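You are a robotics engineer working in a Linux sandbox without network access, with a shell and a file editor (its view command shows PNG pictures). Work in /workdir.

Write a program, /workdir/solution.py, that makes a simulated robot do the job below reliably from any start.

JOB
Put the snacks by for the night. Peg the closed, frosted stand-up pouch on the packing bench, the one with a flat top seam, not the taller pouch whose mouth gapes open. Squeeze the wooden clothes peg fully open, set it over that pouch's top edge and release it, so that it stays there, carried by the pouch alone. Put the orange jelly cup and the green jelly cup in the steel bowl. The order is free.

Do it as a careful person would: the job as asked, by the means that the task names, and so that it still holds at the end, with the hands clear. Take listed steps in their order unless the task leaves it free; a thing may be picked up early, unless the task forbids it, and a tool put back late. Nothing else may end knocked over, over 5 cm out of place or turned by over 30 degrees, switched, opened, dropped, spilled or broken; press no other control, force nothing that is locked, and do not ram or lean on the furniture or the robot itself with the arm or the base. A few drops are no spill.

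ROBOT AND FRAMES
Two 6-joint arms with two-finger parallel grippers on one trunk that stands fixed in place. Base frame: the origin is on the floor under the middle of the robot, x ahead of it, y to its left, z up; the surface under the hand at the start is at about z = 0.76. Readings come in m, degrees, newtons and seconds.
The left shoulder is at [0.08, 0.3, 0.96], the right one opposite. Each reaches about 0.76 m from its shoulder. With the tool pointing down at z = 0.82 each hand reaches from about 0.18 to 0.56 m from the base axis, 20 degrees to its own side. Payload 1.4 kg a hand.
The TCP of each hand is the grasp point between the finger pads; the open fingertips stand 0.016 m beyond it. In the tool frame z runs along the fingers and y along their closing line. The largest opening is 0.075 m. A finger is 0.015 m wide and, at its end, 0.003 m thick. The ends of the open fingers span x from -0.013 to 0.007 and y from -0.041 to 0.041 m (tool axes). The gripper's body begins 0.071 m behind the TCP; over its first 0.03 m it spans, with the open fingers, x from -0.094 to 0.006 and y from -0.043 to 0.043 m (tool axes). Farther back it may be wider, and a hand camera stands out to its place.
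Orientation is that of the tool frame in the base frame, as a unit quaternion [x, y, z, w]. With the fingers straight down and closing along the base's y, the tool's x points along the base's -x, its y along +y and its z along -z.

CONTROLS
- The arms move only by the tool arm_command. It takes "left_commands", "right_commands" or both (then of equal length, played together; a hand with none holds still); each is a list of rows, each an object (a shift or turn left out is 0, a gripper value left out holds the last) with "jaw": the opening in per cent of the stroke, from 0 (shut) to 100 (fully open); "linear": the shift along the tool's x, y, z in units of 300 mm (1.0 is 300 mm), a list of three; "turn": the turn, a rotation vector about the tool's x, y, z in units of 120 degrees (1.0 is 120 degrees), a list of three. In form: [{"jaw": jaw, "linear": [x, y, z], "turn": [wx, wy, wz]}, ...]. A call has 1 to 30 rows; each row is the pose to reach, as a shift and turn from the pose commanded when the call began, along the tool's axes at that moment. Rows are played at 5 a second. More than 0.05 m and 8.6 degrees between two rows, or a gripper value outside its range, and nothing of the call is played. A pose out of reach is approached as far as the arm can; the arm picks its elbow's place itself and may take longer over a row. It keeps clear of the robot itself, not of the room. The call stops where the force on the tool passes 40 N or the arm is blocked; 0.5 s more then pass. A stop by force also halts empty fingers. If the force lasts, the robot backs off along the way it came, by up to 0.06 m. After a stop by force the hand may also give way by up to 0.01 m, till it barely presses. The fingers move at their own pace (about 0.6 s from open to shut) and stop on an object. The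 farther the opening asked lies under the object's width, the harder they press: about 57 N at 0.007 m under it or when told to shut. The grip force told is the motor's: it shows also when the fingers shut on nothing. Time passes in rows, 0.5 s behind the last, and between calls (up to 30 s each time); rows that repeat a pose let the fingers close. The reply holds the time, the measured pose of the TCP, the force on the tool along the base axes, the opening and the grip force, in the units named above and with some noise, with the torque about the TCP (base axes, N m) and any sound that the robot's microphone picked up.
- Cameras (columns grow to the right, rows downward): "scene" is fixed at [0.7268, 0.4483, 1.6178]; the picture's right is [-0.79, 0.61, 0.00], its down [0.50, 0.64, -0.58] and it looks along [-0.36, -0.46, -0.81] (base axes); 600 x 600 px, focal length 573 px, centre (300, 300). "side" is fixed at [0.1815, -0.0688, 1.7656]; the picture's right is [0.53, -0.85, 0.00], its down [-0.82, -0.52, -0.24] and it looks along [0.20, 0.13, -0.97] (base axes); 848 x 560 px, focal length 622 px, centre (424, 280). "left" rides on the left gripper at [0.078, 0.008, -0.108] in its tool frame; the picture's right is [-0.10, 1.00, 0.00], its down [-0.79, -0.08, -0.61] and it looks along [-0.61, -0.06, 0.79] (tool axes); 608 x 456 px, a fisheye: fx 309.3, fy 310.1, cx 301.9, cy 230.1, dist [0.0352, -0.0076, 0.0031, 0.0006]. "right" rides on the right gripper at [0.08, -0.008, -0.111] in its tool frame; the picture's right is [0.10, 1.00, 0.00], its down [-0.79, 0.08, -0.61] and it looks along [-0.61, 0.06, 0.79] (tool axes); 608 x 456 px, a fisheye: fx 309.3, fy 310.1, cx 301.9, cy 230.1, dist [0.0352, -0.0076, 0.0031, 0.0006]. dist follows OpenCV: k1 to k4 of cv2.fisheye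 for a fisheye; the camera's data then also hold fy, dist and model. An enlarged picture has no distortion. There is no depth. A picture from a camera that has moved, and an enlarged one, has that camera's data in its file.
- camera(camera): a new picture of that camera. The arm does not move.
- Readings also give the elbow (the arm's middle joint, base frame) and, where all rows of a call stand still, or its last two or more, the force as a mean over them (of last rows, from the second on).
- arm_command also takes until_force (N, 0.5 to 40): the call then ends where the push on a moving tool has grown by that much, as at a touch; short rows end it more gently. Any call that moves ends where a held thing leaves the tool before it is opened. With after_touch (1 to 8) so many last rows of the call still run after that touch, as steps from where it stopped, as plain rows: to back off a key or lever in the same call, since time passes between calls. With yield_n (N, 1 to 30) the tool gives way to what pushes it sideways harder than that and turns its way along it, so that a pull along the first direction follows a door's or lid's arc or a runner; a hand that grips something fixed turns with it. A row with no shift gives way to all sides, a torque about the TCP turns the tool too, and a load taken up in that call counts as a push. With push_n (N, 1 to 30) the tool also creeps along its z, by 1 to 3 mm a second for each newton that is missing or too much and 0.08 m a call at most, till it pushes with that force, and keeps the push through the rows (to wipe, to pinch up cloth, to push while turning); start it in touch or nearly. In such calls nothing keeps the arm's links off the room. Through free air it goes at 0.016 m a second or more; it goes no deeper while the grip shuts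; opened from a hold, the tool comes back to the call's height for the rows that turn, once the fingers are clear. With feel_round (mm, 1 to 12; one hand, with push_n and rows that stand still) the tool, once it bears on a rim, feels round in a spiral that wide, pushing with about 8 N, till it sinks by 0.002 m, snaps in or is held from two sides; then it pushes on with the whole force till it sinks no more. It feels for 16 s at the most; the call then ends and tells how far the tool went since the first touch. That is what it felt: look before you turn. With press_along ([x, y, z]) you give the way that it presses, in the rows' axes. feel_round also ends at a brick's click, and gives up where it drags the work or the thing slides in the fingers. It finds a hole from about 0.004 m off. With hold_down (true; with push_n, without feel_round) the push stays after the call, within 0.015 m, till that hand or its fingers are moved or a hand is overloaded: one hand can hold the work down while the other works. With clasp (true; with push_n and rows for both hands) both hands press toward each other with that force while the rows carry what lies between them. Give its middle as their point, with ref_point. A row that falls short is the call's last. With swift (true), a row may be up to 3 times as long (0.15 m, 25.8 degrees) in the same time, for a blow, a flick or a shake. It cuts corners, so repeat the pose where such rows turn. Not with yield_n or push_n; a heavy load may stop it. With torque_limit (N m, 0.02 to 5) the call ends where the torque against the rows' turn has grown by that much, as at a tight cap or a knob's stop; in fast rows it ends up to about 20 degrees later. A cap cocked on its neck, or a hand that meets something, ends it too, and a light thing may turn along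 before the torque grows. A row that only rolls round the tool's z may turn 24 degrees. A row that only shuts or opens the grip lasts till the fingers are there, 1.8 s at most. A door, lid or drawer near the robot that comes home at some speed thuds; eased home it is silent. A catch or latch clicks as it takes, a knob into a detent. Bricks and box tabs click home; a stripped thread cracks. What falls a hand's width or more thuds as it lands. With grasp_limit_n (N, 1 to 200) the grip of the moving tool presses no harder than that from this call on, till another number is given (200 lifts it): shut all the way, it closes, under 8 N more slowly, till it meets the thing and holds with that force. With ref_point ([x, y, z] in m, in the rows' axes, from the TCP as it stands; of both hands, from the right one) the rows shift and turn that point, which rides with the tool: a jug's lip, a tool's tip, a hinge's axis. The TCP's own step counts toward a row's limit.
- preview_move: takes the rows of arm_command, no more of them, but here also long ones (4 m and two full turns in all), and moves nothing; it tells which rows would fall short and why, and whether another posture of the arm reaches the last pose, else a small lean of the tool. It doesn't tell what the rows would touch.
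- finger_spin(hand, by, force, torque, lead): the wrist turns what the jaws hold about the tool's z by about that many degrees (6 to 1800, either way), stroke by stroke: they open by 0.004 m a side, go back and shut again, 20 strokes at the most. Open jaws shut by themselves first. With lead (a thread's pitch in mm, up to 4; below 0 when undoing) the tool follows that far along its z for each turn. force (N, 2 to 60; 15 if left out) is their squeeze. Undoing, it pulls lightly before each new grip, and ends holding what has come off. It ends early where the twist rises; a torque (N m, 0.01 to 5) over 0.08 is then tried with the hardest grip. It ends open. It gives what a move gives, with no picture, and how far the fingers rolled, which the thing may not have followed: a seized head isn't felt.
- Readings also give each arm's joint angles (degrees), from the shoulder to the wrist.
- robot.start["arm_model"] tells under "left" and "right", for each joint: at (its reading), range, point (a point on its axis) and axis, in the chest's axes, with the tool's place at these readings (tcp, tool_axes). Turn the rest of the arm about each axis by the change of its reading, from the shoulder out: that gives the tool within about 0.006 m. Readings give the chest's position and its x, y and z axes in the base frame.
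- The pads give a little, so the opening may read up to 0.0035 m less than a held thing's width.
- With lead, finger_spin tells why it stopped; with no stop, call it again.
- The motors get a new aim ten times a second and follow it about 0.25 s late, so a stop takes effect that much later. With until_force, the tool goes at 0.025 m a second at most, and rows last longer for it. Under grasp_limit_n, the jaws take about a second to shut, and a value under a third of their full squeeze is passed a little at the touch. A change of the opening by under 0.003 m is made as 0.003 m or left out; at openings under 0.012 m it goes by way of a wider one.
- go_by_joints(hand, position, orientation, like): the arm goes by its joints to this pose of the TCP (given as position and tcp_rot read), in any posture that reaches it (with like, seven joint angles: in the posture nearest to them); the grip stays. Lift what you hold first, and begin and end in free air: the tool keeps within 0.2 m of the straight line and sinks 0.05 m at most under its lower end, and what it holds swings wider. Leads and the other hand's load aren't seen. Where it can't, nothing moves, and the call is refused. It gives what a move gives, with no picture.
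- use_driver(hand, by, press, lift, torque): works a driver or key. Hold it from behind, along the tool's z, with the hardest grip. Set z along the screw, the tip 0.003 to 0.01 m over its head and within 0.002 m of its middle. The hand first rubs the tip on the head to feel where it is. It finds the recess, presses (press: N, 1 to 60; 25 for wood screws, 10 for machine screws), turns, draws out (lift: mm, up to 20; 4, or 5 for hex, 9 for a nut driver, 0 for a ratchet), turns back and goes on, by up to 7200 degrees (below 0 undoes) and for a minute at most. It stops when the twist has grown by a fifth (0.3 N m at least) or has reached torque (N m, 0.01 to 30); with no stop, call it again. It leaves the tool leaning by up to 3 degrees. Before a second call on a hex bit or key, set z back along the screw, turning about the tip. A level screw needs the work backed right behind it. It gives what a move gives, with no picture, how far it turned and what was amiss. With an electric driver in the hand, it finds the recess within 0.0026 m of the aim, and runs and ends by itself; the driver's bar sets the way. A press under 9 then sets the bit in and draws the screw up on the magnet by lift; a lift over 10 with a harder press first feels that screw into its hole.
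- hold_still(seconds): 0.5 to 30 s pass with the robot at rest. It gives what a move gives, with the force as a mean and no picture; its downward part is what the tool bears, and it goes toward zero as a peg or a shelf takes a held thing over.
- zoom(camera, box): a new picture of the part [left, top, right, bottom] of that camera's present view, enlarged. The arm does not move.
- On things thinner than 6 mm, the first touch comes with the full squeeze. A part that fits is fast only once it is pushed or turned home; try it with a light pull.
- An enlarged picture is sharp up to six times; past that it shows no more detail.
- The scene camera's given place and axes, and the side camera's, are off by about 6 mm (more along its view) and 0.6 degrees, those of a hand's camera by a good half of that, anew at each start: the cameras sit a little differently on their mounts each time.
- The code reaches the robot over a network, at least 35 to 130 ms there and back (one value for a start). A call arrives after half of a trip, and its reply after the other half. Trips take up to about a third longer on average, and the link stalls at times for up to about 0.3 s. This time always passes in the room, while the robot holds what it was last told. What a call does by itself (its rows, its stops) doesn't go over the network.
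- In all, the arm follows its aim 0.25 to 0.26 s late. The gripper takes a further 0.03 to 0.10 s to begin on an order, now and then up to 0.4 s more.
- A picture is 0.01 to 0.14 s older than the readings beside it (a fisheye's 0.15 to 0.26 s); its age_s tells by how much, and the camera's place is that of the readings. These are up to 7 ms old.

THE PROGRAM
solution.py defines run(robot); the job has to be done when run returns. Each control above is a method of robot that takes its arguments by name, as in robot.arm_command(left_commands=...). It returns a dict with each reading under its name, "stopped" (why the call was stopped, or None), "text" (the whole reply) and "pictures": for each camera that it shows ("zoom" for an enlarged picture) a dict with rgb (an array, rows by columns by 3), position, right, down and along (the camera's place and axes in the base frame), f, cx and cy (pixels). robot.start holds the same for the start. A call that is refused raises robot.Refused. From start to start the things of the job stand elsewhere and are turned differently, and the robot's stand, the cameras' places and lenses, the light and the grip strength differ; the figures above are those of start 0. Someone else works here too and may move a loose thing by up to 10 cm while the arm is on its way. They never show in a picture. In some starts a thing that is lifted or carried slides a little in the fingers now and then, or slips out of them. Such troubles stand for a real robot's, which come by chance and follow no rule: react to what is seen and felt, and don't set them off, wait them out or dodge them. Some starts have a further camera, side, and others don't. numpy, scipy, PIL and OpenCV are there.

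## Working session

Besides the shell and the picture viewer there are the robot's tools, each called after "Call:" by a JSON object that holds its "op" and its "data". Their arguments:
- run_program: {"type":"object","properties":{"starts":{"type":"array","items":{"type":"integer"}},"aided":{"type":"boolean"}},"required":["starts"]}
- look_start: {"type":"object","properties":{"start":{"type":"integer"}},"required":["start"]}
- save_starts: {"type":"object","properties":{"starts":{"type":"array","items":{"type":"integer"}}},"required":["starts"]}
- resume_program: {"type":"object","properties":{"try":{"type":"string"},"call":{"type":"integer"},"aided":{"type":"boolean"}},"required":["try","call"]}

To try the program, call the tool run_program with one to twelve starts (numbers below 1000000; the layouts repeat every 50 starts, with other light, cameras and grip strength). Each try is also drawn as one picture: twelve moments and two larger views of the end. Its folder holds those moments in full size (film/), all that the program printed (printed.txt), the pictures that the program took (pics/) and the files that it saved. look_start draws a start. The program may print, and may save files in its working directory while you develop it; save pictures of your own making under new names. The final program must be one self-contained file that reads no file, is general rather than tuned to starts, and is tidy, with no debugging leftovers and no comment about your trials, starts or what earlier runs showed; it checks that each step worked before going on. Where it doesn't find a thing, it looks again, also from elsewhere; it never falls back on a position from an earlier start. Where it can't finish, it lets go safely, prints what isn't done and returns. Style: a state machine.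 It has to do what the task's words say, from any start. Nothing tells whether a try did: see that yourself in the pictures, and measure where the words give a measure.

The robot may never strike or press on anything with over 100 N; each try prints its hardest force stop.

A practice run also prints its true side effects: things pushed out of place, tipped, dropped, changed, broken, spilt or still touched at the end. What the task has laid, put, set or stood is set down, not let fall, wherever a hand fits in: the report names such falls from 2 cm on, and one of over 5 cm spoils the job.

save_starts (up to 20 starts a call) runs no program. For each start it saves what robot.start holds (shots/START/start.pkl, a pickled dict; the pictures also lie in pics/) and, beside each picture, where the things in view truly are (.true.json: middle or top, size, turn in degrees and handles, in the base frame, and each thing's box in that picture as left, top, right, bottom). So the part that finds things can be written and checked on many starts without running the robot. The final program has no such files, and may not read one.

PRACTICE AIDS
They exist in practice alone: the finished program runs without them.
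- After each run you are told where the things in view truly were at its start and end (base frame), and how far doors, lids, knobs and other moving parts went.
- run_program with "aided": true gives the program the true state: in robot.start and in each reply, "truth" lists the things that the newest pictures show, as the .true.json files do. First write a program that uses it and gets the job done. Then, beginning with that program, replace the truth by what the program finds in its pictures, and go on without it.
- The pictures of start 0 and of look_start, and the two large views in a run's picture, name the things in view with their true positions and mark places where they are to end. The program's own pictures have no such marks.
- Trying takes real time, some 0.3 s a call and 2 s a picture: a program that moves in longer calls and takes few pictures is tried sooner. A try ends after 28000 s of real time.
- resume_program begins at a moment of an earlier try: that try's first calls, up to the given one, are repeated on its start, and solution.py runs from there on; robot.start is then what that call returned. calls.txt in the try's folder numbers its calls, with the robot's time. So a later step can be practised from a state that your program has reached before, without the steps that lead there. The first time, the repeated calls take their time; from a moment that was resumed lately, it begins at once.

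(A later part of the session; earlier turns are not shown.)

```bash
cd /workdir && wc -l src/*.py && cat todo.txt; cat build.sh; cat src/e_job.py
```

```text
  137 src/a_geometry.py
  417 src/b_vision.py
  221 src/c_arm.py
  261 src/d_plan.py
  525 src/e_job.py
   93 src/z_debug.py
 1654 total
peg
#!/bin/sh
cd /workdir
if [ "$1" = final ]; then cat src/[a-y]_*.py > solution.py; else cat src/*.py > solution.py; fi
python3 -c "import ast;ast.parse(open('solution.py').read())" && wc -l solution.py
# ------------------------------------------------------------------ the job

TASKS = {'green': 'the green jelly cup in the bowl', 'orange': 'the orange jelly cup in the bowl',
         'peg': 'the peg on the closed pouch'}  # the peg comes last, so that nothing brushes it off
MOST_STEPS = 70  # states passed for one task
PRECISION = {'peg': 0.0014, **dict.fromkeys(CUPS, 0.002)}
GRIP_FORCE = {'peg': 200, **dict.fromkeys(CUPS, 18)}
GRIP_WIDTH = {'peg': (0.003, 0.0145), **dict.fromkeys(CUPS, (0.012, 0.042))}
TAILS_SHUT = 0.012  # the width over the peg's tails with nothing in its mouth
TAILS_OPEN = 0.0063, 0.0097  # the same fully open: pinched near their ends, and near the hinge
TAILS_TAPER = 0.21
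ASIDE = 0.006  # from the middle of the open peg's mouth to that of a jaw
LOOKOUTS = ((0.4, 0.0), (0.4, 0.25), (0.4, -0.25), (0.58, 0.15), (0.58, -0.15))


def need(found, trouble):
    """The option that a planner has found, if it is fit."""
    merit, option = found
    if not np.isfinite(merit):
        raise Setback(trouble)
    return option


class Job:
    """A state machine: each state is a method that returns the next state."""

    def __init__(self, robot):
        self.robot, self.link = robot, Link(robot)
        self.arms = self.link.arms
        self.plan = Planner(self.arms)
        self.places = self.plan.places
        self.todo, self.given_up = list(TASKS), []
        self.steps, self.setbacks, self.trouble = 0, 0, None
        self.task = self.todo[0]
        self.arm = None  # the arm at work
        self.taker = None  # the arm that will set the peg
        self.pouch = None  # the pouch's pose as that arm's camera sees it
        self.edge = None  # the height of its top edge as that arm feels it
        self.drift = 0.06  # how far the fixed cameras may still be off

    def run(self):
        state = self.prepare
        while state is not None and self.steps < MOST_STEPS + 4:
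            self.steps += 1
            try:
                state = state() if self.steps < MOST_STEPS else self.give_up()
            except Slide:
                state = self.hover
            except (Setback, self.robot.Refused) as trouble:
                print(f'{state.__name__}: {trouble}')
                self.trouble, state = trouble, self.recover
        undone = [TASKS[name] for name in self.given_up + self.todo]
        print('Not done: ' + '; '.join(undone) if undone else 'All done.')

    def next_task(self):
        self.todo.pop(0)
        self.steps = self.setbacks = 0
        return self.choose

    # ---------------------------------------------------------- states

    def prepare(self):
        """Corrects the cameras, notes the sealer and takes the arms out of the view."""
        views = {name: View(picture, self.link.gains[name]) for name, picture in self.robot.start['pictures'].items()}
        sealer = find_sealer(views.values())
        if sealer is not None:
            self.places['sealer'] = sealer
        for arm in self.arms.values():
            self.calibrate(arm)
            arm.follow([HOME])
        bowls = [self.locate('bowl', name, views[name]) for name in self.link.fixed]
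        if len(bowls) == 2 and all(bowl is not None for bowl in bowls):
            self.link.offsets[self.link.fixed[1]][:2] = (at(bowls[0]) - at(bowls[1]))[:2]
        self.plan.map_bench(views[self.link.fixed[0]])
        return self.choose

    def choose(self):
        """Looks over the bench and picks what to do next."""
        if not self.todo:
            return None
        self.task = self.todo[0]
        self.survey()
        for name in ('pouch', 'bowl', self.task):
            if name not in self.places and name not in self.loads():
                self.search(name)
        if self.plan.in_bowl(self.task):
            return self.next_task()
        return self.deliver if self.loads() else self.inspect

    def inspect(self):
        """Looks at the thing from a safe distance; at the peg from its side, to tell tails from mouth."""
        name, place = self.task, self.places[self.task]
        across = footprint(name, place)[0][:3, Y]

        def cost(toward_camera):
            return 8 * abs(abs(toward_camera @ across) - 0.72) if name == 'peg' else 1 - toward_camera[:, Z]

        if name == 'peg':
            self.choose_taker()
        options, favourite = [], self.taker if name == 'peg' else self.choose_grasp()[0]
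        for arm in self.arms.values():
            merit, tool = self.plan.vantage(arm, at(place), cost, skip=(name,))
            options.append((merit + 2 * (arm is favourite), (arm, tool)))
        self.arm, tool = need(max(options, key=first), f'no place to look at the {name} from')
        self.travel(self.arm, tool)
        self.survey()
        place = self.locate(name, self.arm.name, self.link.look(self.arm.name), at(self.places[name]), 0.12)
        if place is None:
            del self.places[name]
            raise Setback(f'the {name} is not where it was')
        self.anchor(name, place)
        if name == 'peg':
            self.note(name, orient_peg(self.link.look(self.arm.name, at(place), 0.05), place))
        return self.take

    def take(self):
        """Goes down onto the thing under the eye of the hand's camera, grips it and lifts it."""
        name = self.task
        arm, tool = self.choose_grasp()
        if tool is None:
            raise Setback(f'no hand can get at the {name}')
        self.arm, grip = arm, inverse(tool) @ self.places[name]
        self.go_home(self.plan.other(arm))
        arm.grip(OPENING[name])
        self.travel(arm, tool @ shift(z=-0.05))
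        for step, back in enumerate((0.05, 0.02, *[0] * 8)):
            seen = self.track(arm, name, 0.02 + 0.8 * back)
            goal = pose(at(seen @ inverse(grip)), (self.places[name] @ inverse(grip))[:3, :3])
            if self.plan.clearance(arm, arm.solve(goal)[0], arm.width, (name, 'bench')) < -0.012:
                raise Setback(f'there is no room to take the {name}')
            if back:
                arm.place(goal @ shift(z=-back), 0.25 * back - 0.002)
            elif norm(at(inverse(arm.tool) @ goal) * [1, 0.5, 1]) < PRECISION[name] * (1 + step / 20):
                break
            else:
                arm.line(goal, 0.3)
        else:
            raise Setback(f'the fingers do not get to the {name}')
        grip = between_pads(inverse(arm.tool) @ seen) if name == 'peg' else inverse(arm.tool) @ seen
        grip[Y, 3] = 0
        arm.grip(0, GRIP_FORCE[name])
        arm.held = Held(name, grip)
        del self.places[name]
        self.feel_load(arm)
        arm.line(shift(z=0.03) @ arm.tool @ shift(z=-0.015))
        self.feel_load(arm)
        by_tails = name == 'peg' and at(inverse(grip) @ shift(z=0.011))[X] < -0.008
        if by_tails and abs(grip[Y, Z]) > 0.7:
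            arm.held.pinch = arm.width
            self.see_load(arm, 0.002, 4)
        return self.deliver

    def deliver(self):
        """Decides where the thing in the hand goes."""
        arm = self.arm
        if arm.held.pinch:
            return self.hover
        if self.task == 'peg':
            return self.relay
        if arm is self.bowl_arm() or self.plan.into_bowl(arm, arm.held.grip)[0] > -2.5:
            return self.put_in_bowl
        return self.relay

    def relay(self):
        """Sets the thing down where the other hand gets at it."""
        self.set_down(self.arm)
        self.go_home(self.arm)
        return self.choose

    def put_in_bowl(self):
        """Lowers the cup into the bowl and lets go; the next look tells whether it is there."""
        arm = self.arm
        way = need(self.plan.into_bowl(arm, arm.held.grip), 'the bowl is out of reach')
        self.travel(arm, way[-1])
        self.feel_load(arm)
        bowl, quality = fit_bowl(self.link.look(arm.name), self.places['bowl'], (0.012, 0.012, 0.008, 3, 3, 1))
        if quality < 0.4 or apart(bowl, self.places['bowl']) > 0.03:
            raise Setback('the bowl is not where it was')
        self.anchor('bowl', bowl)
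        way = need(self.plan.into_bowl(arm, arm.held.grip), 'the bowl is out of reach')
        self.travel(arm, way[-1])
        for tool in way[-2:0:-1]:
            arm.place(tool, 0.004)
            self.feel_load(arm)
        arm.line(way[0], 0.3)
        self.release(arm)
        for tool in way[1:]:
            arm.line(tool)
        self.go_home(arm)
        return self.choose

    def hover(self):
        """Brings the open peg upright over the pouch's top edge, one jaw above the seam."""
        arm = self.arm
        merit, seat = self.plan.onto_pouch(arm, arm.held.grip)
        if not np.isfinite(merit):
            raise BadGrip('the top of the pouch is out of reach')
        self.pouch = self.places['pouch']
        tool = self.pouch @ SEAM @ seat @ inverse(arm.held.grip @ MOUTH)
        self.travel(arm, shift(z=0.01) @ tool @ shift(z=-0.05))
        for height, reach in ((0.018, 0.03), (0.012, 0.01), (0.012, 0.008)):
            self.see_load(arm)
            mouth = self.see_mouth(arm, reach)
            goal = shift(0, ASIDE, height) @ seat
            arm.place(self.pouch @ SEAM @ goal @ inverse(self.pouch @ SEAM @ mouth) @ arm.tool, pace=0.3)
        return self.feel_edge

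    def feel_edge(self):
        """Dabs lower and lower until one jaw lands on the top edge at the same height again and again."""
        across, above = at(self.see_mouth(self.arm))[1:]
        drop, heights = above - 0.004, np.zeros(0)
        for _ in range(18):
            seen, above, height = self.dab(ASIDE - across, drop)
            across, heights = (ASIDE + seen) / 2, np.r_[heights, height]
            lowest = heights[heights < heights.min() + 0.0006]
            if above < -0.007:
                break
            if len(lowest) >= 4 and above < 0.006:
                self.edge = np.median(lowest)
                return self.straddle
            drop = 0.0015 * (len(lowest) != 3 or height not in lowest)
        raise Setback("the pouch's top edge is not to be felt")

    def straddle(self):
        """Dabs until the mouth rests just deep enough over the seam; each dab tells more of where that is."""
        spots = np.linspace(-0.005, 0.005, 101)
        odds = np.exp(-(spots / 0.0025) ** 2)
        across, drop = at(self.see_mouth(self.arm))[Y], -0.001
        for _ in range(30):
            aim = spots[odds.argmax()]
            seen, _, height = self.dab(aim - across, drop)
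            across, depth = (aim + seen) / 2, self.edge - height
            if abs(depth - BITE) < 0.0008:
                return self.let_go
            near, landed = np.exp(-((spots - seen) / 0.0012) ** 2), abs(depth) < 0.0007
            odds *= 1 - 0.7 * near if landed else 1 + 9 * near * (depth > 0)
            drop = 0.0 if landed else 0.6 * (BITE - depth)
        raise Setback('the peg does not go over the seam')

    def let_go(self):
        """Eases the squeeze until the peg's spring bears on the seam, then opens the fingers."""
        arm = self.arm
        empty = (2 * TAILS_SHUT + arm.width) / 3
        for force in (28, 14, 6):
            if arm.grip(0, force) > empty:
                arm.grip(0)
                raise Setback("the seam is not between the peg's jaws")
        self.places['peg'] = arm.tool @ arm.held.grip
        self.release(arm)
        arm.grip(0.045)
        self.back_off(arm, (0.03, 0), (0.02, 0.03))
        return self.check_peg

    def check_peg(self):
        """Waits a little and looks whether the pouch carries the peg."""
        arm, peg = self.arm, self.places['peg']
        self.robot.hold_still(seconds=4)
        view = self.link.look(arm.name, at(peg), 0.07)
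        peg = fit_peg(view, match_peg(view, peg, 0.009, PEG_ON_SEAM), (0.002, 0.002, 0.002, 2, 3, 3), PEG_ON_SEAM)[0]
        self.back_off(arm, (0.02, 0.04), (0, 0.04), (0.03, 0))
        self.go_home(arm)
        if peg_cover(view, peg, PEG_ON_SEAM) < 0.85:
            del self.places['peg']
            raise Setback('the peg has not stayed on the pouch')
        return self.next_task()

    def recover(self):
        """Frees the arms after a setback; mostly keeps a well held thing for another go."""
        self.setbacks += 1
        self.free_arms(keep=self.setbacks % 4 and not isinstance(self.trouble, BadGrip))
        return self.choose

    def give_up(self):
        """Sets down what is held and leaves the task undone."""
        self.free_arms(keep=False)
        self.given_up.append(self.task)
        return self.next_task()

    # ---------------------------------------------------------- choosing

    def bowl_arm(self):
        return min(self.arms.values(), key=lambda arm: apart(arm.frames(HOME)[0], self.places['bowl']))

    def choose_taker(self):
        """Picks the arm that will set the peg."""
        options = [(self.plan.onto_pouch(arm, TAIL_GRIP)[0], arm) for arm in self.arms.values()]
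        self.taker = need(max(options, key=first), 'the top of the pouch is out of reach')

    def direct_grasp(self, place):
        """The arm that can take the thing straight on to its goal, with its grasp's merit and pose."""
        if self.task in CUPS:
            return self.bowl_arm(), *self.plan.grasp(self.bowl_arm(), self.task, place)
        found = self.plan.grasp(self.taker, 'peg', place, by_tails=True) if on_its_side(place) else (-np.inf, None)
        return self.taker, *found

    def relay_pose(self, arm, grip):
        """The merit and the tool's pose of setting the thing down for the hand that takes it on."""
        return self.plan.onto_bench(arm, self.task, grip, lambda place: self.direct_grasp(place)[1])

    def choose_grasp(self):
        """The arm and the tool's pose for taking the thing, by way of a relay if that is much easier."""
        name, place = self.task, self.places[self.task]
        arm, merit, tool = self.direct_grasp(place)
        options = [(merit + 2 + self.steps / 10, (arm, tool))]
        for arm, facing in itertools.product(self.arms.values(), (0, 180) if name == 'peg' else [0]):
            merit, tool = self.plan.grasp(arm, name, place, facing=facing)
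            if name == 'peg' and merit - 2 > options[0][0]:
                merit += max(self.relay_pose(arm, between_pads(inverse(tool) @ place))[0], -30)
            elif name == 'peg':
                continue
            options.append((merit, (arm, tool)))
        return max(options, key=first)[1]

    # ---------------------------------------------------------- finding things

    def calibrate(self, arm):
        """Corrects the place of the hand's camera by where it shows the fingertips."""
        for _ in range(4):
            view = self.link.look(arm.name, at(arm.tool @ shift(0.006, 0, 0.016)), 0.058)
            tips = find_fingertips(view, arm.tool, arm.width)
            if tips is not None:
                true, rays = tips[0], tips[1] - at(view.frame)
                rays /= norm(rays, axis=1, keepdims=True)
                across = np.eye(3) - rays[:, :, None] * rays[:, None, :]
                camera = np.linalg.solve(across.sum(0), np.einsum('kij,kj->i', across, true))
                if norm(across[0] @ (true[0] - camera)) < 0.0008 and norm(camera - at(view.frame)) < 0.016:
                    self.link.offsets[arm.name] += (camera - at(view.frame)) @ arm.tool[:3, :3]
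                    return
            arm.line(shift(-0.01, 0, 0.035) @ arm.tool)

    def locate(self, name, camera, view, around=(0.5, 0.0), half=0.42):
        """A thing's pose as one camera sees it, or None."""
        tilt, height = (3, 0.012) if camera in self.arms else (0.6, 0.002)
        doubt = (0.01, 0.01, height, tilt, tilt, 5)
        if name in CUPS:
            inside = cup_in_bowl(view, name, self.places['bowl']) if 'bowl' in self.places else None
            if inside is not None:
                return inside
            fits = (fit_any_cup(self.link.look(camera, at(guess), 0.05), name, guess, doubt)
                    for guess in rough_cups(view, name, around, half)[:3])
        elif name == 'peg':
            fits = (fit_lying_peg(self.link.look(camera, at(guess), 0.06), guess, doubt)
                    for guess in rough_pegs(view, around, half))
        elif name == 'bowl':
            fits = (fit_bowl(view, guess, doubt) for guess in rough_bowls(view, around, half))
        else:
            guesses = sorted(rough_pouches(view, around, half), key=lambda guess: norm(at(guess)[:2] - around[:2]))
            closes = ((self.link.look(camera, at(guess), 0.1), guess) for guess in guesses[:3])
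            fits = (fit_pouch(close, match_pouch(close, guess, 0.045, range(0, 360, 3)), doubt)
                    for close, guess in closes)
        return next((place for place, quality in fits if quality > 0.6 and not self.plan.on_sealer(view, place)), None)

    def note(self, name, place):
        self.places[name] = settle(name, place)

    def survey(self):
        """Looks anew, with the fixed cameras, for all that stands on the bench; what is hidden keeps its place."""
        wanted = [name for name in ('bowl', 'pouch', *TASKS) if name not in self.loads()]
        for camera in self.link.fixed:
            if wanted:
                view = self.link.look(camera)
                self.plan.map_bench(view)
            for name in list(wanted):
                area = (at(self.places[name]), 0.18) if name in self.places else ()
                place = self.locate(name, camera, view, *area)
                if place is not None:
                    self.note(name, place)
                    wanted.remove(name)

    def search(self, name):
        """Looks for a thing with a hand's camera from several places, and with the fixed cameras again."""
        points = [np.r_[spot, BENCH] for spot in LOOKOUTS]
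        if name in CUPS:
            points.insert(0, at(self.places['bowl']) - BOWL_DEPTH * UP)
        for point in points:
            options = [(*self.plan.vantage(arm, point, lambda toward: 3 - 3 * toward[:, Z], (0.36, 0.42), ('bowl',)), arm)
                       for arm in self.arms.values() if arm.held is None]
            merit, tool, arm = max(options, key=first)
            if np.isfinite(merit):
                self.travel(arm, tool)
                self.survey()
                place = self.locate(name, arm.name, self.link.look(arm.name), point, 0.2)
                if place is not None:
                    self.note(name, place)
                self.go_home(arm)
            if name in self.places:
                return
        raise Setback(f'the {name} is not to be found')

    def anchor(self, name, place):
        """Takes a hand camera's word for where a thing is; a small difference applies to all known places."""
        move = (at(place) - at(self.places[name])) * [1, 1, 0]
        if norm(move) < self.drift:
            self.drift = 0.03
            for known in self.places:
                self.places[known] = pose(move) @ self.places[known]
            self.plan.map_frame = pose(move) @ self.plan.map_frame
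            for camera in self.link.fixed:
                self.link.offsets[camera] += move
        self.note(name, place)

    def track(self, arm, name, reach):
        """The pose of a cup or the peg, seen from close by."""
        known = self.places[name]
        foot, rest = footprint(name, known)
        view = self.link.look(arm.name, at(known), 0.04 + reach)
        doubt = (0.008, 0.008, 0.008, 3, 3, 4)
        if name == 'peg':
            roughs, fit = rough_pegs(view, at(foot), 0.04 + reach), lambda guess: fit_lying_peg(view, guess, doubt)
        else:
            roughs, fit = rough_cups(view, name, at(foot), 0.03 + reach), lambda guess: fit_cup(view, name, guess, doubt)
        guesses = [known, *(pose([*at(rough)[:2], BENCH], foot[:3, :3]) @ rest for rough in roughs[:1])]
        place, quality = max(map(fit, guesses), key=second)
        if quality < 0.5 or apart(place, known) > reach:
            raise Setback(f'the {name} is not where it was')
        self.anchor(name, place)
        return place

    def see_load(self, arm, depth=0.0005, slant=1.5):
        """Measures anew how the open peg sits between the fingers, with these doubts."""
        self.feel_load(arm)
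        if arm.width > TAILS_OPEN[1]:
            raise BadGrip('the peg is not fully open')
        guess = arm.tool @ between_pads(arm.held.grip @ shift((arm.held.pinch - arm.width) / TAILS_TAPER))
        view = self.link.look(arm.name, at(guess), 0.055)
        peg, quality = fit_peg(view, guess, (0.003, depth, 0.0008, 1, 1.2, slant), PEG_OPEN)
        arm.held = Held('peg', inverse(arm.tool) @ (peg if quality > 0.45 else guess), arm.width)

    def see_mouth(self, arm, reach=0.0):
        """The pose of the held peg's mouth in the seam's frame; with a reach, the pouch is sought anew."""
        peg = arm.tool @ arm.held.grip
        view = self.link.look(arm.name, (at(peg) + at(self.pouch)) / 2, 0.065 + reach)
        if reach:
            pouch, quality = fit_pouch(view, match_pouch(view, self.pouch, reach, range(-8, 9, 2)), (0.005, 0.005, 0.008, 3, 3, 3))
        else:
            pouch, quality = fit_pouch(view, match_pouch(view, self.pouch, 0.008, [0]), (0.005, 0.005, 0.003, 0.2, 0.5, 1))
        if quality < 0.35:
            raise Setback('the pouch is not where it was')
        self.pouch = pouch
        self.anchor('pouch', pouch)
        return inverse(pouch @ SEAM) @ peg @ MOUTH

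    # ---------------------------------------------------------- moving and holding

    def travel(self, arm, goal):
        joints = goal if goal.ndim == 1 else arm.solve(goal)[0]
        stopped = arm.follow(self.plan.route(arm, joints), 1.0 if arm.held is None else 0.7)
        if stopped:
            raise Setback(f'the {arm.name} arm stopped: {stopped}')

    def go_home(self, arm):
        if norm(arm.joints - HOME) > 4:
            self.travel(arm, HOME)

    def back_off(self, arm, *moves):
        """Makes the first of these moves (back along the fingers, up) that is within reach."""
        for back, up in moves:
            goal = shift(z=up) @ arm.tool @ shift(z=-back)
            if arm.solve(goal)[1] > 1:
                arm.line(goal, 0.3)
                return

    def free_arms(self, keep):
        """Takes both arms out of the way, the empty one first."""
        for arm in sorted(self.arms.values(), key=lambda arm: arm.held is not None):
            if arm.held is not None and not self.bears(arm):
                arm.held = None
            if arm.held is None and arm.width < 0.02:
                arm.grip(0.044)
            if self.plan.clearance(arm, arm.joints, arm.width) < 0.015:
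                passing = arm.held is None and self.loads()
                self.back_off(arm, *([(0.06, 0)] if passing else []), (0.01, 0.04), (0, 0.03), (0.04, 0))
            if arm.held is not None and not keep:
                self.set_down(arm)
            self.go_home(arm)

    def dab(self, across, drop):
        """One stroke of the peg, that much farther across the seam and lower than the last.

        Returns where its mouth is then seen, across and above the seam, and its height by the readings.
        """
        arm, mouth = self.arm, self.arm.held.grip @ MOUTH
        stopped = arm.stroke(mouth, across * (self.pouch @ SEAM)[:3, Y] - drop * UP)
        if stopped:
            raise Setback(f'the {arm.name} arm stopped: {stopped}')
        if abs(arm.width - arm.held.pinch) > 0.00035:
            self.back_off(arm, (0, 0.03))
            raise Slide
        return *at(self.see_mouth(arm))[1:], at(arm.tool @ mouth)[Z]

    def loads(self):
        return [arm.held.name for arm in self.arms.values() if arm.held is not None]

    def bears(self, arm):
        least, most = GRIP_WIDTH[arm.held.name]
        return least < arm.width < most

    def feel_load(self, arm):
        if not self.bears(arm):
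            raise Setback(f'the {arm.held.name} is not in the {arm.name} hand')

    def release(self, arm):
        arm.grip(RELEASE[arm.held.name])
        arm.held = None

    def set_down(self, arm):
        name = arm.held.name
        tool = need(self.relay_pose(arm, arm.held.grip), f'no place to set the {name} down')
        self.go_home(self.plan.other(arm))
        self.travel(arm, shift(z=0.05) @ tool)
        arm.place(shift(z=0.015) @ tool)
        arm.line(tool, 0.2)
        for _ in range(4):
            before = at(arm.tool)[Z]
            arm.line(shift(z=-0.006) @ arm.tool, 0.2)
            if before - at(arm.tool)[Z] < 0.0025:
                break
        self.note(name, arm.tool @ arm.held.grip)
        self.release(arm)
        self.back_off(arm, (0.03, -0.012))
        self.back_off(arm, (0.01, 0.03), (0, 0.04))


def run(robot):
    Job(robot).run()
```

```bash
cd /workdir && cat src/a_geometry.py src/c_arm.py
```

```text
"""Puts both jelly cups in the steel bowl and pegs the closed wafer-roll pouch.

Poses are 4 x 4 matrices in the base frame. Lengths are in metres, angles in degrees.
"""
import itertools
import operator

import cv2
import numpy as np
from scipy.ndimage import binary_fill_holes, map_coordinates
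from scipy.optimize import least_squares
from scipy.spatial.transform import Rotation

# ------------------------------------------------------------------ geometry

X, Y, Z = 0, 1, 2
UP = np.array([0.0, 0.0, 1.0])
norm, inverse = np.linalg.norm, np.linalg.inv
first, second = operator.itemgetter(0), operator.itemgetter(1)


def pose(position, rotation=np.eye(3)):
    position = np.asarray(position, float)
    result = np.zeros(np.broadcast_shapes(position.shape[:-1], rotation.shape[:-2]) + (4, 4))
    result[..., :3, :3], result[..., :3, 3], result[..., 3, 3] = rotation, position, 1
    return result


def shift(x=0.0, y=0.0, z=0.0):
    return pose(np.stack(np.broadcast_arrays(x, y, z), -1))


def turn(axis, degrees):
    angle = np.radians(degrees)
    result = pose(np.zeros(np.shape(angle) + (3,)))
    i, j = (axis + 1) % 3, (axis + 2) % 3
    result[..., i, i] = result[..., j, j] = np.cos(angle)
    result[..., j, i], result[..., i, j] = np.sin(angle), -np.sin(angle)
    return result


def twist(step):
    """The pose for a shift (first three numbers) and a rotation vector (last three)."""
    return pose(step[:3], Rotation.from_rotvec(step[3:], degrees=True).as_matrix())


def untwist(frame):
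    return np.r_[frame[:3, 3], Rotation.from_matrix(frame[:3, :3]).as_rotvec(degrees=True)]


def at(frame):
    return frame[..., :3, 3]


def carry(frame, points):
    """Points given in a frame, expressed in that frame's parent."""
    return np.asarray(points) @ np.swapaxes(frame[..., :3, :3], -1, -2) + at(frame)[..., None, :]


def heading(frame):
    return np.degrees(np.arctan2(frame[1, X], frame[0, X]))


def apart(a, b):
    """The level distance between two poses."""
    return norm(at(a)[..., :2] - at(b)[..., :2], axis=-1)


def grid(*values):
    """All combinations of the values, one array for each argument."""
    return np.array(list(itertools.product(*values)), float).T


def circle(radius, height=0.0, count=36):
    return carry(turn(Z, np.arange(count) * 360 / count), [[radius, 0, height]])[:, 0]


# ------------------------------------------------------------------ the things of the job

BENCH = 0.76

# Jelly cup: stands on its flange. Origin in the middle of the flange.
CUP = [circle(0.0195, 0.0005),
       np.r_[circle(0.0145, 0.001), circle(0.012, 0.016), circle(0.007, 0.0225)]]

# Bowl: part of a sphere with a flat bottom. Origin in the middle of the rim.
BOWL_RIM, BOWL_SPHERE, BOWL_HEIGHT, BOWL_DEPTH = 0.1, 0.094, 0.09, 0.087

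# Peg: origin at the hinge, x toward the mouth, y along the hinge.
PEG_HALF, PEG_OPEN, PEG_ON_SEAM = np.array([0.036, 0.005, 0.006]), 12.0, 7.5

# Closed pouch: origin amid the upper ends of its wafer rolls, x along the seam.
ROLLS_HEIGHT, POUCH_HEIGHT = 0.1045, 0.159
SEAM = shift(0, 0.0011, POUCH_HEIGHT - ROLLS_HEIGHT) @ turn(Z, 2.8)  # the middle of its top edge
ROLL_ENDS = 0.001 * np.array([
    [-29.7, -12.5, -1.3], [-14.0, -11.7, -0.8], [0.3, -11.7, 0.0], [13.5, -10.7, -1.3],
    [32.0, -11.0, 1.3], [-38.0, 0.7, 0.1], [-21.2, -0.3, -0.3], [-8.6, 1.3, 0.7],
    [7.2, 0.4, 1.0], [23.2, -0.8, -1.3], [36.8, -1.2, -0.2], [-31.1, 11.5, -0.8],
    [-14.5, 11.3, 1.1], [0.1, 11.8, 0.2], [14.5, 10.5, 0.8], [29.4, 12.3, 0.7]])

# Heat sealer, only an obstacle: half size of its base, and its raised lever seen from there.
SEALER_HALF = np.array([0.16, 0.04, 0.04])
SEALER_LEVER = shift(-0.017, 0, 0.102) @ turn(Y, 20)


CUPS = ('green', 'orange')
MOUTH = shift(PEG_HALF[X])

# The ways in which each thing can rest, seen from a level frame on the bench under it.
RESTS = {
    'peg': [shift(z=PEG_HALF[Y if roll % 180 else Z]) @ turn(X, roll) for roll in range(0, 360, 90)],
    'bowl': [shift(z=BOWL_HEIGHT)],
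    'pouch': [shift(z=ROLLS_HEIGHT)],
    **dict.fromkeys(CUPS, [shift(), shift(z=0.0177) @ turn(Y, 115), shift(z=0.0225) @ turn(Y, 180)]),
}


def footprint(name, place):
    """The level frame on the bench under a thing, and the way it rests there."""
    rest = max(RESTS[name], key=lambda rest: rest[Z, :3] @ place[Z, :3])
    return shift(*at(place)[:2], BENCH) @ turn(Z, heading(place @ inverse(rest))), rest


def settle(name, place):
    """The nearest pose in which a thing rests on the bench."""
    foot, rest = footprint(name, place)
    return foot @ rest


def peg_slats(opening=0.0):
    """The peg's two slats as convex pieces."""
    profile = [(0.036, 0), (0.036, 0.006), (-0.036, 0.006), (-0.036, 0.004), (0, 0)]
    slat = np.array([(x, y, z) for x, z in profile for y in (-0.005, 0.005)])
    slat = carry(turn(Y, -opening / 2), slat)
    return [slat, slat * [1, 1, -1]]


# ------------------------------------------------------------------ the arms

class Setback(Exception):
    """A step did not work; the job goes on from a safe state."""


class BadGrip(Setback):
    """What the hand holds has to be set down and taken anew."""


class Slide(Exception):
    """The open peg has slid between the fingers and has to be measured anew."""


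UPPER_ARM, FOREARM, WRIST, CRANK, HAND = 0.264, (0.245, 0.06), 0.074, 0.044, 0.1663
LIMITS = np.array([[-148, 173], [-88, 118], [2, 175], [-88, 88], [2, 178], [-118, 118]])
PLAY = np.array([0.17, 0.52, 0.24, 0.24, 0.2, 0.3])  # how far each joint stops short of its aim
HOME = np.array([-5.0, 3, 82, 78, 90, 0])
STROKE = 0.075
CAMERA = np.array([0.08, 0, -0.11])
FINGERS_DOWN = turn(Y, 180)

# Balls that cover the hand: x, y, z in the tool frame and radius. A finger's y counts from its pad.
FINGER_BALLS = 0.001 * np.array([
    (4, 2, 14, 2), (-4, 2, 14, 2), (3, 3, 4, 3.5), (-13, 3, 4, 3.5), (2, 5, -8, 5), (-23, 5, -8, 5),
    (-1, 8, -25, 8), (-22, 8, -25, 9), (-45, 8, -28, 8), (-5, 12, -45, 12), (-33, 12, -45, 13),
    (-60, 10, -42, 11), (-85, 10, -48, 10)])
BODY_BALLS = 0.001 * np.array(
    [(x, y, -84, 21) for x in (-78, -44, -10) for y in (-25, 0, 25)]
    + [(-44, 0, z, 38) for z in (-110, -150, -190, -230)]
    + [(-85, 0, -100, 25), (25, 0, -126, 16), (55, 0, -122, 16), (87, 0, -119, 28)])


class Arm:
    """Kinematics, body model and motion of one arm."""

    def __init__(self, link, name):
        self.link, self.name, self.side = link, name, 1 if name == 'left' else -1
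        self.command, self.lead = self.tool, np.zeros(6)  # lead: how far the aim is into each joint's play
        self.held = None

    @property
    def tool(self):
        readings = self.link.readings
        rotation = Rotation.from_quat(readings[f'{self.name}_tcp_rot']).as_matrix()
        return pose(readings[f'{self.name}_position'], rotation)

    @property
    def joints(self):
        return self.solve(self.tool)[0]

    @property
    def width(self):
        return self.link.readings[f'{self.name}_width']

    def frames(self, joints):
        """The frames of shoulder, elbow, wrist, knuckle and tool."""
        q, side = np.moveaxis(joints, -1, 0), self.side
        shoulder = shift(0.06, 0.3 * side, 0.96) @ turn(Z, -side * q[0]) @ shift(0.02)
        elbow = shoulder @ turn(Y, q[1]) @ shift(z=UPPER_ARM)
        wrist = elbow @ turn(Y, q[2] - 90) @ shift(FOREARM[0], 0, FOREARM[1])
        knuckle = wrist @ turn(Y, q[3]) @ shift(WRIST)
        tool = knuckle @ turn(Z, side * (q[4] - 90)) @ turn(X, -side * q[5]) @ turn(Y, 90) @ shift(CRANK, 0, HAND)
        return shoulder, elbow, wrist, knuckle, tool

    def solve(self, tool):
        """Joint angles for tool poses, and the slack left: degrees to a limit or millimetres of reach."""
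        knuckle = at(tool @ shift(-CRANK, 0, -HAND)) - [0.06, 0.3 * self.side, 0.96]
        yaw = np.degrees(np.arctan2(knuckle[..., Y], knuckle[..., X]))
        local = turn(Z, -yaw) @ tool
        pitch = np.arctan2(-local[..., Z, Z], local[..., X, Z])
        out = norm(knuckle[..., :2], axis=-1) - 0.02 - WRIST * np.cos(pitch)
        up = knuckle[..., Z] + WRIST * np.sin(pitch)
        span, fore = np.hypot(out, up), np.hypot(*FOREARM)
        bend = np.arccos(np.clip((span ** 2 - UPPER_ARM ** 2 - fore ** 2) / (2 * UPPER_ARM * fore), -1, 1))
        lift = np.degrees(np.arctan2(out, up) - np.arctan2(fore * np.sin(bend), UPPER_ARM + fore * np.cos(bend)))
        elbow = np.degrees(bend + np.arctan2(FOREARM[1], FOREARM[0]))
        swing = np.degrees(np.arcsin(np.clip(local[..., Y, Z], -1, 1)))
        rest = turn(Z, -swing) @ turn(Y, -np.degrees(pitch)) @ local @ turn(Y, -90)
        roll = np.degrees(np.arctan2(rest[..., Z, Y], rest[..., Y, Y]))
        joints = np.stack([-self.side * yaw, lift, elbow, np.degrees(pitch) + 90 - lift - elbow,
                           90 + self.side * swing, -self.side * roll], -1)
        room = np.minimum(joints - LIMITS[:, 0], LIMITS[:, 1] - joints).min(-1)
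        return joints, np.minimum(room, 1000 * (UPPER_ARM + fore - span))

    def balls(self, joints, width, load=None):
        """Middles and radii of balls that cover the hand and its load, then nine for the limbs."""
        shoulder, elbow, wrist, knuckle, tool = self.frames(joints)
        finger = FINGER_BALLS + [0, width / 2, 0, 0]
        hand = np.r_[np.stack([finger, finger * [1, -1, 1, 1]], 1).reshape(-1, 4), BODY_BALLS]
        if load is not None:
            hand = np.r_[hand, load.balls]
        limbs = [at(a) + (at(b) - at(a)) * share for a, b in ((shoulder, elbow), (elbow, wrist))
                 for share in (0.25, 0.5, 0.75, 1)] + [at(knuckle @ shift(z=0.065))]
        radii = np.r_[hand[:, 3] + 0.04 * norm(hand[:, :3], axis=1), np.full(len(limbs), 0.055)]
        return np.concatenate([carry(tool, hand[:, :3]), np.stack(limbs, -2)], -2), radii

    def play(self, poses, jaw=None, **options):
        """Sends the poses as rows. Returns why the robot stopped, or None."""
        for begin in range(0, len(poses), 30):
            steps = [untwist(inverse(self.command) @ target) for target in poses[begin:begin + 30]]
            rows = [{'linear': list(step[:3] / 0.3), 'turn': list(step[3:] / 120)} for step in steps]
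            if jaw is not None:
                rows[0]['jaw'] = jaw
            stopped = self.link.move(**{f'{self.name}_commands': rows}, **options)
            if stopped:
                self.command, self.lead = self.tool, np.zeros(6)
                return stopped
            aims = np.array([self.command, *poses[begin:begin + 30]])
            for change in np.diff(self.solve(aims)[0], axis=0):
                self.lead = np.clip(self.lead + change, -PLAY, PLAY)
            self.command = aims[-1]
        return None

    def follow(self, stations, pace=1.0, **options):
        """Goes through the joint positions, easing in and out. Returns why it stopped, or None."""
        path = through([self.solve(self.command)[0], *stations], 40)
        tools = self.frames(path)[-1]
        steps = np.array([untwist(step) for step in inverse(tools[:-1]) @ tools[1:]])
        rows = np.maximum(norm(steps[:, :3], axis=1) / 0.03, norm(steps[:, 3:], axis=1) / 5.2) / pace
        clock = np.r_[0, np.cumsum(rows + 1e-9)]
        count = int(clock[-1]) + 1
        times = clock[-1] * (1 - np.cos(np.pi * np.r_[1:count + 1, count] / count)) / 2
        joints = np.stack([np.interp(times, clock, angle) for angle in path.T], -1)
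        return self.play(self.frames(joints)[-1], **options)

    def advance(self, changes, pace=0.5, **options):
        """Turns the joints by a series of changes, aiming farther by the play of those that reverse."""
        aims, lead = [self.solve(self.command)[0]], self.lead
        for change in changes:
            slack = np.where(abs(change) > 0.005, np.sign(change) * PLAY - lead, 0)
            aims += [aims[-1] + slack, aims[-1] + slack + change]
            lead = lead + slack
        return self.follow(aims[1:], pace, **options)

    def line(self, goal, pace=0.5, **options):
        """Goes straight to a pose."""
        start = self.tool
        step = untwist(inverse(start) @ goal)
        count = int(norm(step[:3]) / 0.015) + 1
        path, slack = self.solve(np.array([start @ twist(step * k / count) for k in range(count + 1)]))
        if slack[-1] < 0:
            raise Setback(f'the {self.name} arm cannot reach')
        return self.advance(np.diff(path, axis=0) * (np.ptp(path, axis=0) > 0.07), pace, **options)

    def stroke(self, point, change):
        """Lifts a point of the tool and brings it down again, shifted by a change.

        Only three joints do this and always arrive from the same side, so that friction spoils it least.
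        """
        aim, movers = self.solve(self.command)[0], np.eye(6)[[0, 2, 3]]
        spots = at(self.frames(np.r_[[aim], aim + 0.1 * movers])[-1] @ point)
        turns = 0.1 * inverse(spots[1:] - spots[0]) @ movers
        goal, up = aim + change @ turns, 0.014 * turns[Z]
        stations = [aim, aim + up, goal + up + 0.8 * movers[0], goal + up, goal + up / 2, goal]
        return self.play(self.frames(through(stations, 5)[1:])[-1])

    def place(self, goal, within=0.0025, pace=0.5):
        """Goes straight to a pose and corrects until the readings agree."""
        for _ in range(5):
            error = untwist(inverse(self.tool) @ goal)
            if norm(error[:3]) < within and norm(error[3:]) < 1.5:
                return
            stopped = self.line(goal, pace)
            if stopped:
                raise Setback(f'the {self.name} arm stopped: {stopped}')

    def grip(self, width, force=200):
        self.play([self.command] * 3, 100 * width / STROKE, grasp_limit_n=force)
        return self.width


def through(stations, count):
    """Evenly spaced joint positions along a chain of stations."""
    legs = [np.linspace(a, b, count, endpoint=False) for a, b in zip(stations, stations[1:])]
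    return np.concatenate([*legs, stations[-1:]])


class Link:
    """The robot's latest readings, and its cameras with their corrections."""

    def __init__(self, robot):
        self.robot, self.readings = robot, robot.start
        self.arms = {name: Arm(self, name) for name in ('left', 'right')}
        pictures = robot.start['pictures']
        self.fixed = [name for name in ('side', 'scene') if name in pictures]
        self.gains = {name: white_balance(picture) for name, picture in pictures.items()}
        self.lenses = {name: Lens(picture) for name, picture in pictures.items()}
        self.mounts = {name: inverse(arm.tool) @ self.lenses[name].frame for name, arm in self.arms.items()}
        self.offsets = {name: np.zeros(3) for name in pictures}  # of a hand's camera: in the tool frame

    def move(self, **arguments):
        self.readings = self.robot.arm_command(**arguments)
        return self.readings['stopped']

    def correct(self, camera, frame):
        axes = self.arms[camera].tool[:3, :3] if camera in self.arms else np.eye(3)
        return pose(axes @ self.offsets[camera]) @ frame

    def lens(self, camera):
        lens = Lens(self.lenses[camera].data)
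        if camera in self.arms:
            lens.frame = self.arms[camera].tool @ self.mounts[camera]
        lens.frame = self.correct(camera, lens.frame)
        return lens

    def look(self, camera, point=None, radius=None):
        """A new picture: the whole view, or enlarged around a point."""
        if point is None:
            picture = self.robot.camera(camera=camera)['pictures'][camera]
        else:
            lens = self.lens(camera)
            half = np.clip(radius * lens.scale(point), 20, lens.size.min() / 2)
            middle = np.clip(lens.project(point), half, lens.size - half)
            box = [int(edge) for edge in (*(middle - half), *(middle + half))]
            picture = self.robot.zoom(camera=camera, box=box)['pictures']['zoom']
        view = View(picture, self.gains[camera])
        view.frame = self.correct(camera, view.frame)
        return view
```

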